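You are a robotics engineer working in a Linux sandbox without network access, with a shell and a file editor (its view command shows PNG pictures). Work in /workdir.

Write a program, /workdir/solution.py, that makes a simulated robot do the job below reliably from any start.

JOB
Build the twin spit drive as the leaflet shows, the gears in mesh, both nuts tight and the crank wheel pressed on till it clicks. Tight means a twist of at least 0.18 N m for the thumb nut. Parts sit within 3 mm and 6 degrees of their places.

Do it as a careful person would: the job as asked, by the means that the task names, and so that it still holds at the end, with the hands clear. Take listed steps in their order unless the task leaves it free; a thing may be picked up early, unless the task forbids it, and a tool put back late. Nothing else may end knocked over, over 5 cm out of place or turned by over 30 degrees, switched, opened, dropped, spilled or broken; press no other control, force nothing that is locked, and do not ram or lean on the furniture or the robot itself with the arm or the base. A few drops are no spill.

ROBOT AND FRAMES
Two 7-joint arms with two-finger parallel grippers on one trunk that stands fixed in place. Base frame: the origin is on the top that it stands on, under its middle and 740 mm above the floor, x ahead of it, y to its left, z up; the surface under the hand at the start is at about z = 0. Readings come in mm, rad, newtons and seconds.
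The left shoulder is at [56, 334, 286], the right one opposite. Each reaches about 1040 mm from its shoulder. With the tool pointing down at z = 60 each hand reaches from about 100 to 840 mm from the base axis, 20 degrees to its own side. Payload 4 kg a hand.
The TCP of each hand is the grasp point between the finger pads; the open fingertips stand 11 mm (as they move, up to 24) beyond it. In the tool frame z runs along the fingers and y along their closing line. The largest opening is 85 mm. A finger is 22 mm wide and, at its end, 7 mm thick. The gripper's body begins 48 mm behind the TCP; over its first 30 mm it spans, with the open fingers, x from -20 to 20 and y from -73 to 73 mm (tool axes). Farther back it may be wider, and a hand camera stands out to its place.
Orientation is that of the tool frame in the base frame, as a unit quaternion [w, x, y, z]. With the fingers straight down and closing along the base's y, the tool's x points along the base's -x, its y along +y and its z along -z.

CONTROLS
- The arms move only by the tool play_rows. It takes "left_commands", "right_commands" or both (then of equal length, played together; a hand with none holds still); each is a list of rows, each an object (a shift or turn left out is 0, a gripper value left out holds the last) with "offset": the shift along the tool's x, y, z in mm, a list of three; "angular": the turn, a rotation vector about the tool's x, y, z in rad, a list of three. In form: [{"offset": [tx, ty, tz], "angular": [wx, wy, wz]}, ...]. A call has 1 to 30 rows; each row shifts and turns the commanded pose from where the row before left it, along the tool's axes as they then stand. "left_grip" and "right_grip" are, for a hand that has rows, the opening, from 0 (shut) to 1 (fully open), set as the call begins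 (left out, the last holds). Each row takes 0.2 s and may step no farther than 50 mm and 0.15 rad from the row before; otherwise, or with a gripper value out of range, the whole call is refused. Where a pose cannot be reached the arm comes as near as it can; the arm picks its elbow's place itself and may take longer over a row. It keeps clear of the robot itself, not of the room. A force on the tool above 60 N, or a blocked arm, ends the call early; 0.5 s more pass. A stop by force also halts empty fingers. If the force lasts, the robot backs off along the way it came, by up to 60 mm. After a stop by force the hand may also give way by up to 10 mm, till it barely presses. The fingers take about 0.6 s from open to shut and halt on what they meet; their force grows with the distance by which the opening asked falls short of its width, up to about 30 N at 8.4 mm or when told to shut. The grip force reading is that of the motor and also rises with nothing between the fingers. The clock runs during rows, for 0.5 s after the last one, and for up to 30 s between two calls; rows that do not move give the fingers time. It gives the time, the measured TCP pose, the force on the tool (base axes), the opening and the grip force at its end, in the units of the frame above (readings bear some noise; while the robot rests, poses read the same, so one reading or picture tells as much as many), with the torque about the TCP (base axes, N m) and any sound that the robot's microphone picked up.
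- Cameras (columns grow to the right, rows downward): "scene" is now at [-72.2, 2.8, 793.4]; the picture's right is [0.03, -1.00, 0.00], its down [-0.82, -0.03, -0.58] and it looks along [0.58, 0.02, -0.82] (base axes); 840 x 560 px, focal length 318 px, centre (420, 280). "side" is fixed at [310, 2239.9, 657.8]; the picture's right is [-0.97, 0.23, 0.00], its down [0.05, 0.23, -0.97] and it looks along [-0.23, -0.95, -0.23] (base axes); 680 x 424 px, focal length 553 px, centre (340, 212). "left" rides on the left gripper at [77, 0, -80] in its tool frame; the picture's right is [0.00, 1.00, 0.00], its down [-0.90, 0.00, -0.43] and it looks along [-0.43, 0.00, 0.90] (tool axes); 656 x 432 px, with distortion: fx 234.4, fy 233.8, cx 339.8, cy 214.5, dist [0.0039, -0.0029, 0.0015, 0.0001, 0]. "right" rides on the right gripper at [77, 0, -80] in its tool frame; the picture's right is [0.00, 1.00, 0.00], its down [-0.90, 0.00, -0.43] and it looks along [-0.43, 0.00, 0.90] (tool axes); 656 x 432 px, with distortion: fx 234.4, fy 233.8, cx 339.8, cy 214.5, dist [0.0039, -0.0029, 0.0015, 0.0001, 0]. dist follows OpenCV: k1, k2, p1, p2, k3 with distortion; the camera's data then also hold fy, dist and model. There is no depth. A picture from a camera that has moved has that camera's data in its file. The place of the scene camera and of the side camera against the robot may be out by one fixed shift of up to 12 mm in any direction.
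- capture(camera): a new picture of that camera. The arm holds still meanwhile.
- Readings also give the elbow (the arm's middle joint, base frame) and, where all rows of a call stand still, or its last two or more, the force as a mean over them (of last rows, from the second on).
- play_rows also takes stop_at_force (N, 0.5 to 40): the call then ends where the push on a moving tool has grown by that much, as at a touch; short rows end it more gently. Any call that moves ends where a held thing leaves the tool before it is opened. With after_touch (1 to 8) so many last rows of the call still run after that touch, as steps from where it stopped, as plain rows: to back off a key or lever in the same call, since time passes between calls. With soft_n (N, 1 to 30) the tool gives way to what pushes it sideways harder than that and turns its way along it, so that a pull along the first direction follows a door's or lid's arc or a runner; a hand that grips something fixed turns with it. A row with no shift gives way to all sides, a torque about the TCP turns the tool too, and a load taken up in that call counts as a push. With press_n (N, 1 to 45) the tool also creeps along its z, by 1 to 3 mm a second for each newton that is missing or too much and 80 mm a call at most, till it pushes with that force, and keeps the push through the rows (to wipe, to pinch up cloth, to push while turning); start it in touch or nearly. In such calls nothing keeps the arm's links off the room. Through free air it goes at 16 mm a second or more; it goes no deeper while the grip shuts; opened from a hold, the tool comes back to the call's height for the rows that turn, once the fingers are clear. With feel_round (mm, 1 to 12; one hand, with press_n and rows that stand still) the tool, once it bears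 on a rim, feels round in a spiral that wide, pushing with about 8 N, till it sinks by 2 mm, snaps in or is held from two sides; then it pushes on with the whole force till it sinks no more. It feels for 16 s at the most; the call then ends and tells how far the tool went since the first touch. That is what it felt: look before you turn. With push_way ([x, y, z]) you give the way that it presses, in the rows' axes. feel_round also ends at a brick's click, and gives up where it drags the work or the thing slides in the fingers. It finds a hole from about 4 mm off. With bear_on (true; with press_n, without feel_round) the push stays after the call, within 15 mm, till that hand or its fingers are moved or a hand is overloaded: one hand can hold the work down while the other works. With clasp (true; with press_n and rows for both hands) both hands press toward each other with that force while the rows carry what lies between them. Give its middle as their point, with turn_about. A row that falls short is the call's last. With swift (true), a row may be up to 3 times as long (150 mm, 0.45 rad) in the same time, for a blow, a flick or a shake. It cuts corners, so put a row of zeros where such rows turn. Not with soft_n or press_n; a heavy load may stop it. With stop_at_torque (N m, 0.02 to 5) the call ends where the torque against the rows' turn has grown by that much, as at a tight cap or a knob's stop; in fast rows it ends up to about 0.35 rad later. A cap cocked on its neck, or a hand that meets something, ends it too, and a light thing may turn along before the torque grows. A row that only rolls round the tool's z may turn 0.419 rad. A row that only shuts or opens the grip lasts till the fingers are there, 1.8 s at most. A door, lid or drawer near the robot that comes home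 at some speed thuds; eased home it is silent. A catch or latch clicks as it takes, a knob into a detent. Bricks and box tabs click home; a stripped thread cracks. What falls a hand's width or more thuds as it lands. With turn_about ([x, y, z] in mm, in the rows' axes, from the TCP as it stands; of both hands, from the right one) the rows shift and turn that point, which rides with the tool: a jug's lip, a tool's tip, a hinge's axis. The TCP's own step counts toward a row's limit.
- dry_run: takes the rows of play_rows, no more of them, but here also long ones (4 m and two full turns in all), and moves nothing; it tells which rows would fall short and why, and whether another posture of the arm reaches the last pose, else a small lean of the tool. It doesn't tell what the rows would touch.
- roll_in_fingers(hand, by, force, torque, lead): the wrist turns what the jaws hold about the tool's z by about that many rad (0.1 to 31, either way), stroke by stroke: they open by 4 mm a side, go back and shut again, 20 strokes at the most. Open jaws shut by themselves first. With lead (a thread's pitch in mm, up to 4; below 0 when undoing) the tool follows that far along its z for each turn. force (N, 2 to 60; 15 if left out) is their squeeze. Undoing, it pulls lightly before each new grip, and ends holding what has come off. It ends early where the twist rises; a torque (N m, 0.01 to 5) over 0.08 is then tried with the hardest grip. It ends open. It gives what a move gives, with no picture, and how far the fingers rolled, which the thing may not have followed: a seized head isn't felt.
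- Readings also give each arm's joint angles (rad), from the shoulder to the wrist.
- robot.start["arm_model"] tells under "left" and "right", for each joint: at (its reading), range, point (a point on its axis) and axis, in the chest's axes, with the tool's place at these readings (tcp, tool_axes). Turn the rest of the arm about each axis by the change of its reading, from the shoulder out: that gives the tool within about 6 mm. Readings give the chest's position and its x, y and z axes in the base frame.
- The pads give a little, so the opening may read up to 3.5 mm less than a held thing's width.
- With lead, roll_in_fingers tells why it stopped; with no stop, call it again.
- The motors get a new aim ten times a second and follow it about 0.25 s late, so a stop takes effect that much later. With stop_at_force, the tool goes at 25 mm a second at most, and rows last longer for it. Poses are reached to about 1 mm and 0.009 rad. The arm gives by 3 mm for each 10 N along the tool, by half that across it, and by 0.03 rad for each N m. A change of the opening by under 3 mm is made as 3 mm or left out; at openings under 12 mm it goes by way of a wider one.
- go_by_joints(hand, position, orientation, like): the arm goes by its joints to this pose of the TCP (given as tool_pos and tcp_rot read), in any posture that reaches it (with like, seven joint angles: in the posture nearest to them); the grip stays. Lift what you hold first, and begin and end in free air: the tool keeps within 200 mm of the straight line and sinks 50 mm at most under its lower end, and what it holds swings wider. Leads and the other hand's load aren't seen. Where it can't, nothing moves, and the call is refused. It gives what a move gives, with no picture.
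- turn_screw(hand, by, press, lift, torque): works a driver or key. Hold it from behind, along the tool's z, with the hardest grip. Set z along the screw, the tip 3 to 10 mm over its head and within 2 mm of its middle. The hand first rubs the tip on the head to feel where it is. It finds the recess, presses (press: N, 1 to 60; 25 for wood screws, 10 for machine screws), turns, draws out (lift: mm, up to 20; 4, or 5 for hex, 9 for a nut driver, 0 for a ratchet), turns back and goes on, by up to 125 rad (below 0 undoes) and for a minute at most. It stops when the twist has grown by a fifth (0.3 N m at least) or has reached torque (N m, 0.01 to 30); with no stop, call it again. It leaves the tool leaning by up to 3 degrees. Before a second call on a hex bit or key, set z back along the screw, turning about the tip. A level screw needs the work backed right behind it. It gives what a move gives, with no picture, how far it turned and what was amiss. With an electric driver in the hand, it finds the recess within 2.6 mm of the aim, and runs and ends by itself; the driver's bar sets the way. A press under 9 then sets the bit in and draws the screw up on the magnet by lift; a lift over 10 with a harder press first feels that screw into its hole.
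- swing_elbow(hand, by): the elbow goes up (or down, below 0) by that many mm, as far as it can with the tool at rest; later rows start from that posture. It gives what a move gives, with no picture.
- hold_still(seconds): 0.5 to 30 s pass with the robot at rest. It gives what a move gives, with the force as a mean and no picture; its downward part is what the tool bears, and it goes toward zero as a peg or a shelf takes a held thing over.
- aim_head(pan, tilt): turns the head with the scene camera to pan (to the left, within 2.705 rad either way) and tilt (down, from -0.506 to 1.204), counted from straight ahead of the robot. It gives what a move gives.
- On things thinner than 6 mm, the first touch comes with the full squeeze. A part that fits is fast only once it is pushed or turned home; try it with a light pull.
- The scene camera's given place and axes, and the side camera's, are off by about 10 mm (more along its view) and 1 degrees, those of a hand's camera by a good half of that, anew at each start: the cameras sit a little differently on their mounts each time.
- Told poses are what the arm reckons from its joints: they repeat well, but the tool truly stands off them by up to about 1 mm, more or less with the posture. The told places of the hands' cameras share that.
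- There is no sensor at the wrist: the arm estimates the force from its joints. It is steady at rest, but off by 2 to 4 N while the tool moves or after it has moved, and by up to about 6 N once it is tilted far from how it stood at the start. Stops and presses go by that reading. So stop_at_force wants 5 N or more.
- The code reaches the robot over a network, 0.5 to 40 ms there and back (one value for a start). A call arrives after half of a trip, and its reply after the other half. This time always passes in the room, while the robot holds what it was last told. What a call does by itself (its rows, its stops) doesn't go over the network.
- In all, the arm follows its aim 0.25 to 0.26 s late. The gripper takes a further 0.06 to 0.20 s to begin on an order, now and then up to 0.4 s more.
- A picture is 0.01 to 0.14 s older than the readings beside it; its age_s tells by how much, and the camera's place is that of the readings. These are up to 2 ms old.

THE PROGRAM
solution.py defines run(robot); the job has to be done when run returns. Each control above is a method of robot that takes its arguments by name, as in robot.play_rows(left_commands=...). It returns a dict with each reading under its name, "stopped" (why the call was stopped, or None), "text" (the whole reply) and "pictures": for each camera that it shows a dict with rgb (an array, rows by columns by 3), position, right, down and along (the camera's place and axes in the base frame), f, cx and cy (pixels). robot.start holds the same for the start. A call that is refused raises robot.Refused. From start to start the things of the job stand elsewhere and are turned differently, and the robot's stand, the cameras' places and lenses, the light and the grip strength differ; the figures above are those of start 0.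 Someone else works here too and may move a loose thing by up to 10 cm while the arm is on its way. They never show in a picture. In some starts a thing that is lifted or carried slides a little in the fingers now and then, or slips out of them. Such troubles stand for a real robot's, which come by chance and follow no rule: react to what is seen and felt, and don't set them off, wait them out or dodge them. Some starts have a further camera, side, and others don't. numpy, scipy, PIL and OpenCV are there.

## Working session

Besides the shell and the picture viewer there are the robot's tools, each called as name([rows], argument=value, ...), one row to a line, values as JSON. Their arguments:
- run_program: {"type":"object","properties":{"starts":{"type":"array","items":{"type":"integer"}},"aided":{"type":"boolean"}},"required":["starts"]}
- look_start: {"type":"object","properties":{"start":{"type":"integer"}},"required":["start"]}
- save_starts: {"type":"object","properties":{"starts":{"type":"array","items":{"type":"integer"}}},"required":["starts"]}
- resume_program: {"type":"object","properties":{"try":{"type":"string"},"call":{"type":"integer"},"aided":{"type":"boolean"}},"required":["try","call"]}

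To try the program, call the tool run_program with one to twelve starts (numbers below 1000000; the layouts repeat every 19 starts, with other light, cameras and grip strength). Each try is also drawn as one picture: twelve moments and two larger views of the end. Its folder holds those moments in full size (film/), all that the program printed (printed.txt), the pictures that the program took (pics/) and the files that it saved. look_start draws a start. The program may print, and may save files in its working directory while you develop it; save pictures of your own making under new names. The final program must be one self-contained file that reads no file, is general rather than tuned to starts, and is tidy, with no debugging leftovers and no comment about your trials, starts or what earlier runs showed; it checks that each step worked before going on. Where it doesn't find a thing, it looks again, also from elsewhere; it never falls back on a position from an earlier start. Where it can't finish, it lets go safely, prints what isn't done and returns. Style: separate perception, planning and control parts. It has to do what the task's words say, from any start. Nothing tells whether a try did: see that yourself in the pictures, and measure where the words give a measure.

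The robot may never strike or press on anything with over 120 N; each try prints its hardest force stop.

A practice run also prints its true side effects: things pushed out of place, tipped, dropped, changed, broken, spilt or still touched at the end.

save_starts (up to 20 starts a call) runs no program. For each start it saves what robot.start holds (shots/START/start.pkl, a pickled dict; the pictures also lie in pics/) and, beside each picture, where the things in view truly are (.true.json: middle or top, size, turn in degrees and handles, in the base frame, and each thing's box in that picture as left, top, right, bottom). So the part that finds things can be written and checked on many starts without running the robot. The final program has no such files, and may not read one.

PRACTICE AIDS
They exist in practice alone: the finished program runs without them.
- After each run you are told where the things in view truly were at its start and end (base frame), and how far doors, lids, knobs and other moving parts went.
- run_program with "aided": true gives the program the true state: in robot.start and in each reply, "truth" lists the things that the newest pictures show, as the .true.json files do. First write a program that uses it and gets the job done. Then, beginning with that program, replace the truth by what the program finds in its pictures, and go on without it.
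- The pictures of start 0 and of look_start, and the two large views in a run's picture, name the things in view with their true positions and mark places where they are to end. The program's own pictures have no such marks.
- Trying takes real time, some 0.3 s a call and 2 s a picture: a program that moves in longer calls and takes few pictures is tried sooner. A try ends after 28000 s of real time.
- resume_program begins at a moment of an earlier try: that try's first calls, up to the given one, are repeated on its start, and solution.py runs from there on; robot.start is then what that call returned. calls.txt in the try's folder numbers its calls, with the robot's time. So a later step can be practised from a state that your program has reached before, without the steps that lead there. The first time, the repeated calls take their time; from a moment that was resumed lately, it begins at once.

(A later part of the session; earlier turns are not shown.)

```bash
cd /workdir; ls; wc -l src/*.py; cat dev/build.sh
```

```text
dev
pics
plot_layouts.py
runs
shots
solution.py
src
start0
v
    21 src/00_head.py
   114 src/10_geometry.py
   218 src/20_camera.py
   176 src/21_fit.py
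   184 src/22_things.py
   141 src/23_overview.py
   310 src/30_table.py
    94 src/40_kinematics.py
   127 src/41_room.py
   290 src/42_plans.py
    83 src/43_steps.py
    86 src/50_rig.py
   192 src/51_arms.py
   180 src/52_fitter.py
    87 src/53_finisher.py
   117 src/60_job.py
  2420 total
#!/bin/bash
# build.sh            final program
# build.sh dev [FROM] [STOP] [extra]
cd /workdir
if [ "$1" = dev ]; then (cat src/*.py; echo; echo "_FROM=${2:-None};_STOP=${3:-99}"; cat dev/drive.py $4) > solution.py; else cat src/*.py > solution.py; fi
python -m pyflakes solution.py 2>/dev/null | head; python -c "import ast;ast.parse(open('solution.py').read())"; wc -l solution.py
```

```bash
cd /workdir; cat src/00_head.py src/10_geometry.py src/20_camera.py src/21_fit.py
```

```text
"""Builds the twin spit drive: gears, sleeves, bridge, thumb nuts and crank wheel, in the leaflet's order.

The file has five parts: geometry, perception, planning, control and the job itself.
Lengths are in mm, angles in rad, forces in N; places are in the robot's base frame.
"""
import copy
import functools
import itertools
from collections import Counter
from dataclasses import dataclass, field, replace

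import cv2
import numpy as np
from scipy.sparse.csgraph import dijkstra
from scipy.spatial.distance import cdist
from scipy.spatial.transform import Rotation

HANDS = ("left", "right")
X, Y, Z = np.eye(3)


# ======================================================================================
# Geometry
# ======================================================================================

def unit(v):
    v = np.asarray(v, float)
    return v / np.maximum(norm(v), 1e-12)[..., None]


def norm(v):
    return np.sqrt(np.einsum("...i,...i", v, v))


def wrap(angle, period=2 * np.pi):
    """The angle nearest to zero that equals the given one up to whole periods."""
    return (angle + period / 2) % period - period / 2


def turn(vector):
    """Rotation matrix of a rotation vector."""
    return Rotation.from_rotvec(np.array(vector, float)).as_matrix()


def turn_vector(matrix):
    return Rotation.from_matrix(matrix).as_rotvec()


def turn_onto(a, b):
    """The smallest rotation that takes direction a to direction b."""
    a, b = unit(a), unit(b)
    axis = np.cross(a, b)
    if norm(axis) < 1e-9:
        return np.eye(3) if a @ b > 0 else turn(np.pi * unit(np.cross(a, [0.6, 0.8, 0.01])))
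    return turn(unit(axis) * np.arctan2(norm(axis), a @ b))


def heading(angle):
    return np.stack([np.cos(angle), np.sin(angle), np.zeros_like(angle, float)], -1)


def azimuth(v):
    return np.arctan2(v[..., 1], v[..., 0])


class Pose:
    """A rigid frame: its origin p and its axes as the columns of R."""

    def __init__(self, p=(0.0, 0.0, 0.0), R=None):
        self.p = np.array(p, float)
        self.R = np.eye(3) if R is None else np.array(R, float)

    def __matmul__(self, other):
        return Pose(self(other.p), self.R @ other.R)

    def __call__(self, points):
        return np.asarray(points, float) @ self.R.T + self.p

    def local(self, points):
        return (np.asarray(points, float) - self.p) @ self.R

    def rigid(self):
        """The same frame with its axes made exactly square."""
        return Pose(self.p, turn(turn_vector(self.R)))

    def inverse(self):
        return Pose(-self.p @ self.R, self.R.T)

    def shifted(self, by):
        return Pose(self.p + by, self.R)

    def raised(self, by):
        return self.shifted(Z * by)

    def at_height(self, z):
        return self.raised(z - self.p[2])

    def nudged(self, step):
        """Shifted by step[:3] and turned by step[3:], both along its own axes."""
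        return self @ Pose(step[:3], turn(step[3:6]))

    def spun(self, angle):
        return Pose(self.p, self.R @ turn(Z * angle))

    def spun_like(self, other, period=0.0):
        """Spun by whole periods, or by any angle if there is none, as near as can be to another frame's turn."""
        angle = azimuth((self.R.T @ turn_onto(other.axis, self.axis) @ other.R)[:, 0])
        return self.spun(angle - (wrap(angle, period) if period else 0.0))

    def towards(self, other, share):
        return Pose(self.p + share * (other.p - self.p), self.R @ turn(share * turn_vector(self.R.T @ other.R)))

    def gap(self, other):
        """Distance and angle to another frame."""
        return norm(other.p - self.p), norm(turn_vector(self.R.T @ other.R))

    @property
    def axis(self):
        return self.R[:, 2]

    @property
    def tilt(self):
        return float(np.arccos(np.clip(self.R[2, 2], -1, 1)))

    @property
    def yaw(self):
        return float(azimuth(self.R[:, 0]))


def pointing_down(yaw, pitch=0.0):
    """Tool axes for fingers that point down. The camera sits opposite to the yaw's direction;
    a positive pitch leans the hand away from the camera, which lifts the camera."""
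    return turn(Z * yaw) @ turn(Y * pitch) @ np.diag([-1.0, 1.0, -1.0])


# ======================================================================================
# Perception: cameras and the fitting of shapes to edges
# ======================================================================================

FULL_OPENING = 85.0
CAMERA_MOUNT = Pose([77, 0, -80], turn(Y * -0.4451) @ turn(Z * np.pi / 2))


def fingertip(opening):
    """How far the fingertips stand beyond the TCP: they swing on links as they close."""
    return 57.15 * np.sqrt(1 - (opening / 114.3 - 0.103) ** 2) - 32.85


def finger_boxes(opening):
    """Pads, finger links and knuckles as boxes (low corner, high corner) in the tool frame."""
    half, tip = opening / 2, fingertip(opening)
    one = [((-11, half, tip - 38), (11, half + 7.5, tip)),
           ((-8, half + 7, tip - 38), (8, half + 10, tip - 17)),
           ((-14, half + 2, tip - 70), (14, half + 22, tip - 36)),
           ((-20, max(0.0, half - 18), -60), (20, half + 33, tip - 52))]
    return one + [((lo[0], -hi[1], lo[2]), (hi[0], -lo[1], hi[2])) for lo, hi in one]


def box_corners(low, high):
    return np.array(np.meshgrid(*zip(low, high)), float).reshape(3, -1).T


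def box_points(low, high, spacing):
    """Points on the faces of a box."""
    ticks = [np.linspace(a, b, int(np.ceil((b - a) / spacing)) + 1) for a, b in zip(low, high)]
    grid = np.stack(np.meshgrid(*ticks), -1).reshape(-1, 3)
    return grid[((grid == grid.min(0)) | (grid == grid.max(0))).any(1)]


@functools.cache
def finger_points(opening):
    return np.concatenate([box_points(low, high, 3 if high[2] > -10 else 6) for low, high in finger_boxes(opening)])


class Lens:
    """How a camera truly sits against its told place, and how it renders the table's wood."""

    def __init__(self):
        self.error = np.zeros(6)
        self.calibrated = False
        self.woods = []

    def learn_wood(self, rgb):
        r, g, b = np.moveaxis(rgb[::4, ::4].astype(float) + 1, 2, 0)
        warm = (r > 150) & (g / r > 0.72) & (g / r < 0.97) & (b / g > 0.55) & (b / g < 0.82)
        if warm.any():
            self.woods.append(rgb[::4, ::4][warm & (g >= np.percentile(g[warm], 40))])

    @property
    def wood(self):
        return np.median(np.concatenate(self.woods + [[[225, 195, 145]]]), 0).astype(np.float32)


class View:
    """One picture with its camera's data. A hand's picture knows the opening of its fingers."""

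    def __init__(self, picture, lens, opening=None):
        self.rgb = np.ascontiguousarray(picture["rgb"])
        self.told = Pose(picture["position"], np.column_stack([picture[k] for k in ("right", "down", "along")])).rigid()
        self.focal = np.array([picture["f"], picture.get("fy", picture["f"])])
        self.middle = np.array([picture["cx"], picture["cy"]])
        self.dist = np.array(picture.get("dist", np.zeros(5)), float)
        self.lens, self.opening, self.screens = lens, opening, []
        self._cache = {}
        if len(lens.woods) < 5:
            lens.learn_wood(self.rgb)

    def _kept(self, key, make):
        if key not in self._cache:
            self._cache[key] = make()
        return self._cache[key]

    @property
    def pose(self):
        return self._kept(("pose", self.lens.error.tobytes()), lambda: self.told.nudged(self.lens.error))

    @property
    def tool(self):
        return self.told @ CAMERA_MOUNT.inverse()

    def project(self, points, pose=None):
        seen = (pose or self.pose).local(points)
        depth = np.maximum(seen[..., 2], 1.0)
        x, y = np.clip(seen[..., 0] / depth, -3, 3), np.clip(seen[..., 1] / depth, -3, 3)
        k1, k2, p1, p2, k3 = self.dist
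        r2 = np.minimum(x * x + y * y, 3.2)
        gain = 1 + r2 * (k1 + r2 * (k2 + r2 * k3))
        bent = [x * gain + 2 * p1 * x * y + p2 * (r2 + 2 * x * x), y * gain + p1 * (r2 + 2 * y * y) + 2 * p2 * x * y]
        return np.where(seen[..., 2:] > 1, np.stack(bent, -1) * self.focal + self.middle, -1e3)

    def scale(self, point):
        """Pixels for a millimetre at that point."""
        return self.focal[0] / max(self.pose.local(point)[2], 1.0)

    @property
    def clear(self):
        """1 for each pixel that neither the hand's own fingers nor the screens cover."""
        return self._kept(("clear", self.lens.calibrated, self.lens.error.tobytes()), self._find_clear)

    def _find_clear(self):
        boxes = [] if self.opening is None else finger_boxes(self.opening) + [((-24, -45, -60), (24, 45, -44))]
        covered = self.cover([self.tool(box_corners(*box)) for box in boxes] + self.screens, 2 if self.lens.calibrated else 12)
        covered[[0, 1, -2, -1]] = covered[:, [0, 1, -2, -1]] = 1
        return 1 - covered

    def shows(self, points):
        return sample(self.clear, self.project(points), cv2.INTER_NEAREST) > 0

    @property
    def slopes(self):
        """Colour gradients along the rows and the columns, raised where the picture is dark."""
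        return self._kept("slopes", lambda: self._find_slopes(0.7))

    @property
    def grain(self):
        """The broad edges: the products xx, xy and yy of the blurred gradients, scaled to at most 1."""
        def products():
            dx, dy = self._find_slopes(1.2)
            tensor = cv2.GaussianBlur(np.dstack([(dx * dx).sum(2), (dx * dy).sum(2), (dy * dy).sum(2)]), (0, 0), 0.8)
            return tensor / (tensor[..., :1] + tensor[..., 2:] + 5.0 ** 2)
        return self._kept("grain", products)

    def _find_slopes(self, blur):
        smooth = cv2.GaussianBlur(self.rgb.astype(np.float32), (0, 0), blur)
        gain = 10 / np.sqrt(cv2.GaussianBlur(smooth.max(2), (0, 0), 6) + 12)[..., None]
        return [cv2.Scharr(smooth, cv2.CV_32F, *order) / 32 * gain for order in ((1, 0), (0, 1))]

    @property
    def colours(self):
        """For each named colour, how well each pixel suits it, from 0 to 1."""
        return self._kept("colours", lambda: name_colours(self.rgb, self.lens.wood))

    @property
    def bare_wood(self):
        return self._kept("bare wood", lambda: find_bare_wood(self.rgb, self.colours["wood"]))

    def cover(self, solids, grow=0):
        """1 for each pixel that one of these convex sets of points covers."""
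        covered = np.zeros(self.rgb.shape[:2], np.uint8)
        for corners in solids:
            ahead = corners[self.pose.local(corners)[:, 2] > 5]
            if len(ahead) > 2:
                cv2.fillConvexPoly(covered, cv2.convexHull(np.round(self.project(ahead)).astype(np.int32)), 1)
        return cv2.dilate(covered, np.ones((2 * grow + 1,) * 2, np.uint8))

    def without_fingers(self):
        """The same view with the fingers treated as part of the scene."""
        twin = copy.copy(self)
        twin.opening, twin._cache = None, {"slopes": self.slopes}
        return twin

    def behind(self, things):
        """The same view with what these things cover left out."""
        twin = copy.copy(self)
        twin.screens, twin._cache = [solid for thing in things for solid in thing.solids], {"slopes": self.slopes}
        return twin

    def would_show(self, tool, points):
        """Which points this hand's camera would see with the tool elsewhere."""
        return self.shows(self.tool(tool.local(points)))

    def tinted(self, colour):
        """The same view with nothing in it but the patches of one colour."""
        twin = copy.copy(self)
        twin.rgb = cv2.GaussianBlur(np.dstack([self.colours[colour] * 120] * 3), (0, 0), 1.0)
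        twin._cache = {}
        return twin


def ramp(value, zero, one):
    return np.clip((value - zero) / (one - zero), 0, 1)


def name_colours(rgb, wood):
    """Colours are judged against the table's wood, which takes out the light and the camera's cast."""
    smooth = cv2.GaussianBlur(rgb.astype(np.float32), (0, 0), 0.8)
    logs = np.log((smooth + 6) / (wood + 6))
    glare = ramp(smooth[..., 1], wood[1], 250)
    red = (logs[..., 0] - logs[..., 1]) * (1 - glare)
    blue = logs[..., 2] - logs[..., 1] - 0.08 * glare
    light = np.exp(logs.max(2))
    lit = ramp(light, 0.1, 0.2)
    grey = ramp(blue - 0.3 * red, 0.06, 0.13) * ramp(blue - red, 0.85, 0.65) * ramp(np.abs(red + 0.03), 0.27, 0.18)
    return {
        "blue": ramp(blue, 0.3, 0.42) * ramp(red, -0.2, -0.32) * ramp(light, 0.2, 0.4),
        "green": ramp(red, -0.16, -0.26) * ramp(blue + 0.35 * red, 0.18, 0.08) * ramp(blue, -0.5, -0.3) * lit,
        "red": ramp(red, 0.3, 0.45) * ramp(blue + 0.4 * red, -0.1, 0.1) * lit,
        "yellow": ramp(blue + ramp(light, 0.7, 0.25) * 0.45, -0.25, -0.5) * ramp(red, 0.42, 0.3) * lit,
        "white": grey * ramp(light, 0.45, 0.7),
        "black": np.maximum(ramp(light, 0.36, 0.2), grey * ramp(light, 0.9, 0.7)),
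        "wood": (ramp(np.abs(red), 0.2, 0.12) * ramp(blue - 0.3 * red, 0.13, 0.06) * ramp(blue, -0.55, -0.35)
                 * ramp(light, 0.3, 0.5))}


def find_bare_wood(rgb, wooden):
    """How much each pixel looks like the table: of its colour, and neither paler nor yellower than the wood round it.
    The other pixels are set black and white by turns, so that they cancel in the median."""
    smooth = cv2.GaussianBlur(rgb, (0, 0), 1.0)
    chequer = (np.indices(wooden[::3, ::3].shape).sum(0) % 2 * 255).astype(np.uint8)
    median = cv2.medianBlur(np.where(wooden[::3, ::3, None] > 0.5, smooth[::3, ::3], chequer[..., None]), 29)
    red, _, blue = np.moveaxis(np.log((smooth + 6.0) / (cv2.resize(median, wooden.shape[::-1]) + 6.0)), 2, 0)
    paler, yellower = ramp(blue, 0.08, 0.15), ramp(red - blue, 0.12, 0.22) * ramp(red, -0.25, -0.1)
    return wooden * (1 - np.maximum(paler, yellower))


def sample(image, pixels, how=cv2.INTER_LINEAR):
    """The image's values at these pixels, zero outside it."""
    flat = np.asarray(pixels, np.float32).reshape(-1, 2)
    padded = np.concatenate([flat, np.zeros((-len(flat) % 256 or 256, 2), np.float32)]).reshape(-1, 256, 2)
    values = cv2.remap(image, padded, None, how).reshape(-1, *image.shape[2:])[:len(flat)]
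    return values.reshape(pixels.shape[:-1] + image.shape[2:])


class Prism:
    """A star-shaped outline drawn up from one height to another, or a hole of that shape."""

    def __init__(self, outline, low, high, centre=(0, 0), hole=False, ends="low high", fine=False, square=False):
        """ends: which rims show as edges. fine: its side lines don't. square: the outline is a rectangle."""
        self.outline = np.array(outline, float)
        self.low, self.high, self.centre = low, high, np.array(centre, float)
        self.hole, self.ends, self.fine, self.square = hole, ends, fine, square
        self.tangents = unit(np.roll(self.outline, -1, 0) - np.roll(self.outline, 1, 0))
        self.normals = self.tangents[:, ::-1] * [1, -1]
        self.angles, self.radii = azimuth(self.outline), norm(self.outline)

    @classmethod
    def round(cls, radius, low, high, lobes=0, depth=0.0, spacing=1.5, **more):
        angles = np.linspace(0, 2 * np.pi, 4 * lobes or int(max(6.3 * radius, 30) / spacing), endpoint=False)
        radii = radius - depth * (1 - np.cos(lobes * angles)) / 2
        return cls(heading(angles)[:, :2] * radii[:, None], low, high, **more)

    @classmethod
    def block(cls, length, width, low, high, spacing=5, **more):
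        corners = np.array([[1, -1], [1, 1], [-1, 1], [-1, -1], [1, -1]]) * [length / 2, width / 2]
        sides = [np.linspace(a, b, int(norm(b - a) / spacing) + 1, endpoint=False) for a, b in zip(corners, corners[1:])]
        return cls(np.concatenate(sides), low, high, square=True, **more)

    def distance(self, points):
        """Signed distance from the box or the cylinder round the prism."""
        flat = points[..., :2] - self.centre
        wide = np.abs(flat) - self.outline.max(0) if self.square else norm(flat)[..., None] - self.radii.max()
        beyond = np.concatenate([wide, np.abs(points[..., 2:] - (self.low + self.high) / 2) - (self.high - self.low) / 2], -1)
        return norm(np.maximum(beyond, 0)) + np.minimum(beyond.max(-1), 0)

    def holds(self, points, slack=0.0):
        inside = self.distance(points) < slack
        if not self.square:
            flat = points[inside][:, :2] - self.centre
            inside[inside] = norm(flat) < np.interp(azimuth(flat), self.angles, self.radii, period=2 * np.pi) + slack
        return inside

    def corners(self):
        flat = self.outline + self.centre
        return np.concatenate([np.column_stack([flat, np.full(len(flat), z)]) for z in (self.low, self.high)])

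    def edges(self, eye):
        """Points and directions of the rims and side lines that face an eye."""
        flat = self.outline + self.centre
        facing = ((eye[:2] - flat) * self.normals).sum(1) > 0
        points, tangents = [np.zeros((0, 3))], [np.zeros((0, 3))]
        for end, z, open_to_eye in (("low", self.low, eye[2] < self.low), ("high", self.high, eye[2] > self.high)):
            keep = (facing & (not self.hole)) | open_to_eye
            if end in self.ends:
                points.append(np.column_stack([flat[keep], np.full(keep.sum(), z)]))
                tangents.append(np.column_stack([self.tangents[keep], np.zeros(keep.sum())]))
        if not self.hole and not self.fine:
            heights = np.arange(self.low + 1.5, self.high - 1, 1.5)
            for i in np.flatnonzero(facing != np.roll(facing, 1)):
                points.append(np.column_stack([np.tile((flat[i] + flat[i - 1]) / 2, (len(heights), 1)), heights]))
                tangents.append(np.tile(Z, (len(heights), 1)))
        return np.concatenate(points), np.concatenate(tangents)


class Shape:
    """A thing made of prisms, in its own frame with z up from its foot."""

    def __init__(self, *prisms):
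        self.prisms = prisms
        self.solids, self.holes = [p for p in prisms if not p.hole], [p for p in prisms if p.hole]
        self.corners = np.concatenate([p.corners() for p in self.solids])

    def distance(self, points):
        return np.min([p.distance(points) for p in self.solids], 0)

    def holds(self, points, slack=0.0):
        inside = np.any([p.holds(points, slack) for p in self.solids], 0)
        for hole in self.holes:
            inside &= ~hole.holds(points, -slack)
        return inside

    def edges(self, eye):
        points, tangents = (np.concatenate(a) for a in zip(*(p.edges(eye) for p in self.prisms)))
        sight = points[:, None] + unit(eye - points)[:, None] * np.geomspace(1.5, 70, 18)[:, None]
        free = ~self.holds(sight, -0.3).any(1)
        return points[free], tangents[free]


class Wires:
    """Straight edges that are always in view."""

    def __init__(self, segments):
        lines = [np.linspace(a, b, int(norm(b - a)) + 1) for a, b in np.array(segments, float)]
        self.points = np.concatenate(lines)
        self.tangents = np.concatenate([np.tile(unit(line[1] - line[0]), (len(line), 1)) for line in lines])

    def edges(self, _eye):
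        return self.points, self.tangents


@dataclass
class Matches:
    """Points of a shape, with the edges that one view shows near them."""
    view: View
    points: np.ndarray
    pixels: np.ndarray
    normals: np.ndarray
    weights: np.ndarray

    def misses(self, pose, camera=None):
        return ((self.view.project(pose(self.points), camera) - self.pixels) * self.normals).sum(1)


def drawn_edges(view, shape, pose):
    """The points of a shape's edges that a view should show, with their pixels and the ways along and across."""
    points, tangents = shape.edges(pose.local(view.pose.p))
    keep = view.shows(pose(points))
    points, tangents = points[keep], tangents[keep]
    pixels = view.project(pose(points))
    along = unit(view.project(pose(points + 0.2 * tangents)) - pixels)
    return points, pixels, along, along[:, ::-1] * [1, -1]


def match_edges(view, shape, pose, reach):
    """Searches across each visible edge of the shape, up to reach pixels, for an edge in the picture."""
    points, pixels, along, normals = drawn_edges(view, shape, pose)
    steps = np.arange(-reach - 0.5, reach + 0.6, 0.5)
    line = pixels[:, None] + steps[:, None] * normals[:, None]
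    dx, dy = (sample(slope, line, cv2.INTER_CUBIC) for slope in view.slopes)
    across, lengthwise = (norm(dx * d[:, :1, None] + dy * d[:, 1:, None]) for d in (normals, along))
    strength = np.maximum(across - lengthwise, 0)[:, 1:-1]
    peak = (across[:, 1:-1] >= across[:, 2:]) & (across[:, 1:-1] > across[:, :-2])
    best = np.argmax(peak * np.sqrt(strength) * np.exp(-(steps[1:-1] / reach) ** 2), 1)
    rows = np.arange(len(points))
    before, at, after = (across[rows, best + k] for k in range(3))
    offset = steps[best + 1] + 0.25 * (before - after) / np.minimum(before - 2 * at + after, -1e-6)
    strength = (peak * strength)[rows, best]
    weights = strength ** 2 / (strength ** 2 + 4.0 ** 2)
    return Matches(view, points, pixels + np.clip(offset, -reach, reach)[:, None] * normals, normals, weights)


def descend(residuals, start, weights, tolerance, prior, rounds=3):
    """Robust Gauss-Newton steps; prior gives residuals that are never discounted."""
    x = np.array(start, float)
    for _ in range(rounds):
        r, p = residuals(x), prior(x)
        tries = x + 1e-4 * np.eye(len(x))
        J = np.column_stack([residuals(t) - r for t in tries]) / 1e-4
        K = np.column_stack([prior(t) - p for t in tries]) / 1e-4
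        w = weights / (1 + (r / tolerance) ** 2) ** 2
        H = J.T @ (J * w[:, None]) + K.T @ K + 1e-6 * np.eye(len(x))
        x -= np.linalg.solve(H, J.T @ (w * r) + K.T @ p)
    return x


def agreement(matches, pose, tolerance=1.0):
    """The share of a shape's visible edges that the pictures bear out."""
    values = [m.weights * np.exp(-(m.misses(pose) / tolerance) ** 2) for m in matches]
    return float(np.concatenate(values).sum() / max(sum(map(len, values)), 25))


def fit_shape(views, shape, pose, give, reaches=(3, 3, 2, 2), about=None):
    """Moves a shape onto its edges in the views. give: how far it may shift along and turn about the axes
    of a frame, which is its own unless one is given. Returns the pose and its agreement."""
    about, give = (about or pose).rigid(), np.array(give, float)
    free, within = np.eye(6)[give > 0], (about.inverse() @ pose).rigid()
    step = np.zeros(len(free))
    for reach in reaches:
        matches = [match_edges(v, shape, pose, reach) for v in views]

        def misses(x):
            moved = about.nudged(x @ free) @ within
            return np.concatenate([m.misses(moved) for m in matches])

        step = descend(misses, step, np.concatenate([m.weights for m in matches]), 0.6 * reach,
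                       lambda x: x / give[give > 0], rounds=2)
        pose = about.nudged(step @ free) @ within
    return pose, agreement(matches, pose)
```

```bash
cd /workdir; cat src/22_things.py src/23_overview.py
```

```text
# ======================================================================================
# Perception: the things of the job
# ======================================================================================

PLATE_TOP, PIN_TOP, STUD_TOP, SHAFT_TOP, BOARD_TOP = 15.0, 36.6, 60.0, 65.0, 10.0
DRIVE_PIN = (0.0, -4.0)
SPIT_PINS = ((78.6, -4.0), (-78.6, -4.0))
IDLER_PINS = ((39.3, 20.0), (-39.3, 20.0))
STUDS = ((124.0, -4.0), (-124.0, -4.0))


def toothed_disc(count, root, tip):
    flank = np.column_stack([np.linspace(root + 0.6, tip - 0.3, 4), [2.2, 2.15, 1.7, 0.7]])
    gap = root * heading(2 * np.pi / count * np.array([0.4, 0.6]))[:, :2]
    tooth = np.concatenate([flank * [1, -1], [[tip, 0]], flank[::-1], gap])
    outline = [tooth @ turn(Z * 2 * np.pi * k / count)[:2, :2].T for k in range(count)]
    return Prism(np.concatenate(outline), 0.5, 9.3, fine=True)


def bore(radius, height, centre=(0, 0)):
    return Prism.round(radius, 0, height, centre=centre, hole=True)


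def post(radius, low, high, centre):
    """A small upright of which only the top shows clearly."""
    return Prism.round(radius, low, high, centre=centre, ends="high", fine=True)


def unseen(prism):
    prism.ends, prism.fine = "", True
    return prism


@dataclass(frozen=True)
class Waist:
    """A stretch of a part's axis at which the fingers can take it, and how wide the part is there."""
    width: float
    low: float
    high: float


@dataclass(eq=False)
class Kind:
    """A kind of thing: its shape, its look, and how the fingers take it."""
    name: str
    shape: Shape
    colours: dict = field(default_factory=dict)     # what each colour within its outline counts for
    count: int = 1
    period: float = 0.0                             # the turn after which it looks the same; 0 if it is round
    waists: tuple = ()                              # it is held by the first to be fitted
    grip_levels: tuple = ()                         # how far down the fingertips may then reach, best first
    reversible: bool = False                        # whether it is the same upside down

    @property
    def width(self):
        return self.waists[0].width

    @property
    def height(self):
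        return self.shape.corners[:, 2].max()

    @property
    def radius(self):
        return norm(self.shape.corners[:, :2]).max()

    @property
    def flip(self):
        return Pose(Z * self.height, turn(X * np.pi))

    @property
    def teeth(self):
        return round(2 * np.pi / self.period) if 0 < self.period < 1 else 0

    def rough(self):
        """Its shape without teeth and knobs, which is the same all round."""
        return Shape(*[Prism.round(p.radii.mean(), p.low, p.high, hole=p.hole, ends=p.ends, fine=p.fine, spacing=3)
                       for p in self.shape.prisms if not p.centre.any()])

    @property
    def body(self):
        """The middle of its widest piece."""
        return Z * (self.shape.solids[0].low + self.shape.solids[0].high) / 2

    def suits(self, view):
        """How well each pixel of a view suits its colours."""
        return np.minimum(sum(share * view.colours[name] for name, share in self.colours.items()), 1)


PLATE_OUTLINE = Shape(Prism.block(289.0, 103.6, 6.0, 13.2, fine=True))
PLATE = Kind("plate", Shape(
    *PLATE_OUTLINE.prisms, unseen(Prism.block(285, 99.6, 0, PLATE_TOP - 0.5)),
    post(9.0, 13, 14.8, DRIVE_PIN),
    *[post(2.35, 13, PIN_TOP, pin) for pin in (DRIVE_PIN, *SPIT_PINS, *IDLER_PINS)],
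    *[unseen(Prism.round(4.0, 13, PIN_TOP - 4, centre=pin)) for pin in (DRIVE_PIN, *SPIT_PINS, *IDLER_PINS)],
    *[post(3.0, 13, STUD_TOP, stud) for stud in STUDS],
    *[unseen(Prism.round(4.0, 13, STUD_TOP - 1.5, centre=stud)) for stud in STUDS],
    *[post(3.2, 13, 15.0, (x, y)) for x in (-134.3, 134.3) for y in (-42, 42)]))
GEAR_BOARD = Kind("gear board", Shape(
    Prism.block(262, 190, 0, 8.8, fine=True, ends="high"), unseen(Prism.block(259, 187, 0, BOARD_TOP)),
    *[post(2.6, 8, 18, peg) for peg in ((-45.5, 49), (45.5, 49), (-92, -50), (0, -50), (92, -50))]))
BRIDGE_BOARD = Kind("bridge board", Shape(
    Prism.block(270, 190, 0, 8.8, fine=True, ends="high"), unseen(Prism.block(267, 187, 0, BOARD_TOP)),
    *[post(2.6, 8, 18, peg) for peg in ((-87.3, -5), (-33.3, -5), (-87.3, -56.7), (-33.3, -56.7), (45, -34.3))],
    *[Prism.block(10, 56, 8, 20, spacing=3, centre=(x, 58), fine=True, ends="high") for x in (-101, 101)]))

RED = {"red": 1}
GOLD = {"yellow": 1, "wood": 0.7}
BRASS = {"yellow": 1, "wood": 0.7, "white": 0.5}
DARK = {"black": 1, "white": 0.5}
PALE = {"white": 1, "wood": 0.8}
DRIVE_GEAR = Kind("drive gear", Shape(
    toothed_disc(16, 23.7, 30.6), Prism.round(11, 9.3, 36.2), Prism.round(5, 36.2, 46.5, ends=""),
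    post(3.4, 46, 49.6, (0, 0))),
    RED, 1, np.pi / 8, (Waist(22.0, 9.3, 36), Waist(60.6, 0, 9.3)), (13, 18, 23))
SPIT_GEAR = Kind("spit gear", Shape(
    toothed_disc(16, 23.7, 30.8), Prism.round(11, 9.3, 39.2), bore(4.25, 40.7)),
    PALE, 2, np.pi / 8, (Waist(22.0, 9.3, 39), Waist(61.0, 0, 9.3)), (13, 18, 23))
IDLER = Kind("idler gear", Shape(
    toothed_disc(10, 13.3, 20.3), Prism.round(8.4, 9.3, 22.7), bore(4.25, 24.2)),
    GOLD, 2, np.pi / 5, (Waist(17.2, 9.3, 23), Waist(39.8, 0, 9.3)), (11.8, 14))
SLEEVE = Kind("spacer sleeve", Shape(Prism.round(8.85, 0, 25), bore(5.3, 25)),
              DARK, 2, 0.0, (Waist(18.0, 0, 25),), (7, 11, 3), True)
BRIDGE = Kind("bearing bridge", Shape(
    Prism.block(276.6, 42.3, 0, 8, fine=True, ends="high"),
    *[bore(11.85, 8, (x, 0)) for x in (-78.6, 0, 78.6)], *[bore(4.67, 8, (x, 0)) for x in (-124, 124)]),
    PALE, 1, np.pi, (Waist(42.3, 0, 8),), (-4, -1.5, 1.8), True)
NUT = Kind("thumb nut", Shape(Prism.round(13.7, 4, 14), Prism.round(7.5, 0, 4, ends="low"), bore(4.05, 14)),
           BRASS, 2, 0.0, (Waist(27.6, 4, 14),), (4, 2.5, 6))
CRANK = Kind("crank wheel", Shape(
    Prism.round(25.8, 0, 12.3, lobes=14, depth=1.3, fine=True), bore(5.0, 12.3),
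    Prism.round(5.8, 12.3, 32.5, centre=(17, 0))),
    DARK, 1, 2 * np.pi, (Waist(51.9, 0, 12.3),), (2.5, 4.5))
BOARD_PARTS = {GEAR_BOARD: (DRIVE_GEAR, SPIT_GEAR, IDLER), BRIDGE_BOARD: (BRIDGE, CRANK, NUT, SLEEVE)}

LEAFLET_SHEET = np.array([[-210, -96.5, 0], [210, -96.5, 0], [210, 56.5, 265], [-210, 56.5, 265]])


def pad_edges(opening, outline_only):
    """The edges of both finger pads that the hand's camera sees, in the tool frame."""
    edges = [((11, 6.95, -12), (11, 6.95, -4)), ((-10.35, 0, -34), (-10.35, 0, -6)),
             ((-6, 0, 0), (6, 0, 0)), ((10.5, 1.5, -2.1), (10.5, 6, -2.1))]
    if not outline_only:
        edges += [((11, 1.92, -35), (11, 1.92, -5)), ((11, 2, -37), (11, 6, -37)), ((-8, 0, -37.4), (8, 0, -37.4))]
    edges = np.array(edges) + [0, opening / 2, fingertip(opening)]
    return Wires(np.concatenate([edges, edges * [1, -1, 1]]))


@dataclass(eq=False)
class Thing:
    kind: Kind
    pose: Pose
    fitted: bool = False

    @property
    def centre(self):
        return self.pose(self.kind.body)

    @property
    def corners(self):
        return self.pose(self.kind.shape.corners)

    @property
    def solids(self):
        return [self.pose(prism.corners()) for prism in self.kind.shape.solids]

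    def distance(self, points):
        return self.kind.shape.distance(self.pose.local(points))

    def righted(self):
        """The part as it stands after falling back onto its foot, unless it leans too far for that."""
        pivot, R = self.corners[self.corners[:, 2].argmin()], turn_onto(self.pose.axis, Z)
        pose = Pose(pivot + R @ (self.pose.p - pivot), R @ self.pose.R).at_height(pivot[2])
        return Thing(self.kind, pose if self.pose.tilt < 1.1 else self.pose)


def leaflet_distance(pose, points):
    """A lower bound of the distance from the leaflet and its stand."""
    x, y, z = np.moveaxis(pose.local(points), -1, 0)
    front = np.max([0.5 * z - 0.866 * (y + 96.5), z - 265, 0.989 * (y - 96.5) + 0.149 * z,
                    0.707 * (z + y - 321.5), 0.87 * (z - 265) - 0.5 * (y - 56.5)], 0)
    return np.where(front > 0, np.hypot(front, np.maximum(np.abs(x) - 210, 0)), np.maximum(front, np.abs(x) - 210))


# ======================================================================================
# Perception: the lay of the table, and the hand cameras' true places
# ======================================================================================

class TopMap:
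    """A grid on a level plane, onto which pictures are laid."""

    def __init__(self, low, high, cell, z):
        self.cell = cell
        xs, ys = (np.arange(a, b, cell) for a, b in zip(low, high))
        self.points = np.stack(np.meshgrid(xs, ys, [z], indexing="ij"), -1)[:, :, 0].astype(float)

    def within(self, points):
        """1 for each cell inside the outline of the points."""
        cells = np.round((points - self.points[0, 0])[:, 1::-1] / self.cell).astype(np.int32)
        return cv2.fillConvexPoly(np.zeros(self.points.shape[:2], np.uint8), cv2.convexHull(cells), 1)

    def blend(self, views, paint):
        """The mean of paint(view) over the views, trusting the nearer ones more; 0 where none looks."""
        total, trust = np.zeros(self.points.shape[:2], np.float32), 1e-3
        for view in views:
            pixels = view.project(self.points)
            weight = sample(view.clear, pixels, cv2.INTER_NEAREST) * (400 / norm(self.points - view.pose.p)) ** 3
            total, trust = total + weight * sample(paint(view), pixels), trust + weight
        return (total / trust).astype(np.float32)

    def rectangles(self, inside, outside, size, count):
        """The best places of a rectangle by the mean of one map within it and of another just round it."""
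        reach = int(np.hypot(*size) / 2 / self.cell) + 8
        offsets = np.stack(np.meshgrid(*[np.arange(-reach, reach + 1) * self.cell] * 2, indexing="ij"), -1)
        yaws, scores = np.radians(np.arange(0, 180, 4)), []
        for yaw in yaws:
            beyond = (np.abs(offsets @ turn(Z * yaw)[:2, :2]) - np.array(size) / 2).max(-1)
            parts = zip((inside, outside), (beyond < 0, (beyond > 0) & (beyond < 22)), (0.7, 0.3))
            scores.append(sum(cv2.filter2D(layer, -1, (share * mask / mask.sum()).astype(np.float32),
                                           borderType=cv2.BORDER_CONSTANT) for layer, mask, share in parts))
        best, turned, found = np.max(scores, 0), np.argmax(scores, 0), []
        for _ in range(count):
            at = np.unravel_index(best.argmax(), best.shape)
            found.append((Pose(self.points[at] * [1, 1, 0], turn(Z * yaws[turned[at]])), float(best[at])))
            best[norm(self.points - self.points[at]) < 200] = -1
        return found


def table_map(z):
    return TopMap((-250, -850), (1150, 850), 5, z)


def spot_plate(views):
    """The rough place of the green plate, up to half a turn, or None."""
    grid = table_map(13)
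    green, wood, white = (grid.blend(views, lambda v: v.colours[name]) for name in ("green", "wood", "white"))
    pose, score = grid.rectangles(green - wood, wood - green - white, (289, 104), 1)[0]
    return pose if score > 0.45 else None


def spot_boards(views):
    """The rough places of the blue boards, up to half a turn."""
    grid = table_map(9)
    blue, wood = (grid.blend(views, lambda v: v.colours[name]) for name in ("blue", "wood"))
    return [pose for pose, score in grid.rectangles(blue - wood, wood - blue, (266, 190), 2) if score > 0.3]


def spot_leaflet(views, plate):
    """The leaflet's place by where paper shows and where it ends, or None."""
    across, up = (a.ravel() for a in np.meshgrid(np.linspace(-0.07, 1.07, 25), np.linspace(-0.12, 1.0, 15)))
    corner, right, _, top = LEAFLET_SHEET
    points = corner + across[:, None] * (right - corner) + up[:, None] * (top - corner)
    on_sheet = (across > 0) & (across < 1) & (up > 0)
    points[:, 2] = np.abs(points[:, 2]) * (up > 0)
    layers = []
    for view in views:
        c = view.colours
        paper = cv2.GaussianBlur(c["white"] - np.maximum(c["wood"], c["blue"]), (0, 0), 2) * view.clear
        layers.append((view, np.minimum(paper, 0.5 * np.abs(paper)).astype(np.float32)))

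    def score(places):
        x, y, yaw = (a[:, None] for a in places.T)
        flat = np.stack([x + np.cos(yaw) * points[:, 0] - np.sin(yaw) * points[:, 1],
                         y + np.sin(yaw) * points[:, 0] + np.cos(yaw) * points[:, 1], 0 * x + points[:, 2]], -1)
        values = sum(sample(paper, view.project(flat)) * min(1, 600 / norm(view.pose.p - plate.p)) ** 2
                     for view, paper in layers)
        return values[:, on_sheet].sum(1) - 0.5 * values[:, ~on_sheet].sum(1)

    bearing, far, skew = (a.ravel() for a in np.meshgrid(
        np.radians(np.arange(0, 360, 8)), np.arange(180, 480, 40), np.radians(np.arange(-60, 61, 12))))
    places = np.column_stack([(plate.p + far[:, None] * heading(bearing))[:, :2], bearing - np.pi / 2 + skew])
    steps = np.stack(np.meshgrid(*[[-1, 0, 1]] * 3), -1).reshape(-1, 3)
    for size in (20, 20, 10, 10, 5, 5, 2.5, 2.5):
        best = places[np.argsort(-score(places))[:4]]
        places = np.unique((best[:, None] + steps * [size, size, size / 200]).reshape(-1, 3), axis=0)
    scores = score(places)
    x, y, yaw = places[scores.argmax()]
    return Pose([x, y, 0], turn(Z * yaw)) if scores.max() > 0.2 * on_sheet.sum() else None


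def better_half_turn(views, shape, pose, give, **more):
    return max((fit_shape(views, shape, pose.spun(a), give, **more) for a in (0, np.pi)), key=lambda fit: fit[1])


def read_board(views, pose):
    """Which board lies near a rough place, and how, by its outline and its pegs."""
    pose = min(spot_boards(views) + [pose.shifted(60 * Z)], key=lambda spot: norm(spot.p - pose.p)).at_height(0)
    fits = []
    for kind in BOARD_PARTS:
        outline, pegs = Shape(kind.shape.prisms[0]), Shape(*kind.shape.prisms[2:7])
        placed_at, _ = fit_shape([v.tinted("blue") for v in views], outline, pose, [20, 20, 0, 0, 0, 0.2], (14, 8, 4))
        placed_at, _ = fit_shape(views, outline, placed_at, [2, 2, 0, 0, 0, 0.02], (3, 2))
        for way in (placed_at, placed_at.spun(np.pi)):
            fits.append((agreement([match_edges(v, pegs, way, 2) for v in views], way, 1.5), Thing(kind, way)))
    return max(fits, key=lambda fit: fit[0])[1]


def calibrate(views, plate):
    """Finds how a hand's camera truly sits from its views of the bare plate and of its own open fingers.
    Returns the plate's pose and how well the views bear it out."""
    lens, spread = views[0].lens, np.array([30, 30, 0.2, 10, 10, 15, 0.02, 0.02, 0.02])
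    lens.calibrated, lens.error = False, np.zeros(6)
    bare = [v.without_fingers() for v in views]
    stages = [([v.tinted("green") for v in views], PLATE_OUTLINE, [v.tinted("black") for v in bare], (28, 18, 12, 7, 4)),
              (views, PLATE.shape, bare, (3, 2, 2, 2))]
    for plate_views, shape, pad_views, reaches in stages:
        if shape is PLATE.shape:
            lens.calibrated = True
            plate, _ = better_half_turn(views, shape, plate, [1, 1, 0, 0, 0, 0.01], reaches=(3, 2))
        for reach in reaches:
            matches = [match_edges(v, shape, plate, reach) for v in plate_views]
            pads = [match_edges(twin, pad_edges(v.opening, not lens.calibrated), v.tool, reach)
                    for v, twin in zip(views, pad_views)]

            def misses(x):
                moved = plate.shifted([x[0], x[1], 0]).spun(x[2])
                return np.concatenate([m.misses(moved, m.view.told.nudged(x[3:])) for m in matches]
                                      + [m.misses(m.view.tool, m.view.told.nudged(x[3:])) for m in pads])

            weights = np.concatenate([m.weights for m in matches + pads])
            x = descend(misses, np.r_[0, 0, 0, lens.error], weights, 0.5 * reach, lambda x: x / spread)
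            plate, lens.error = plate.shifted([x[0], x[1], 0]).spun(x[2]), x[3:]
    return plate, min(agreement(matches, plate), agreement(pads[:1], views[0].tool))
```

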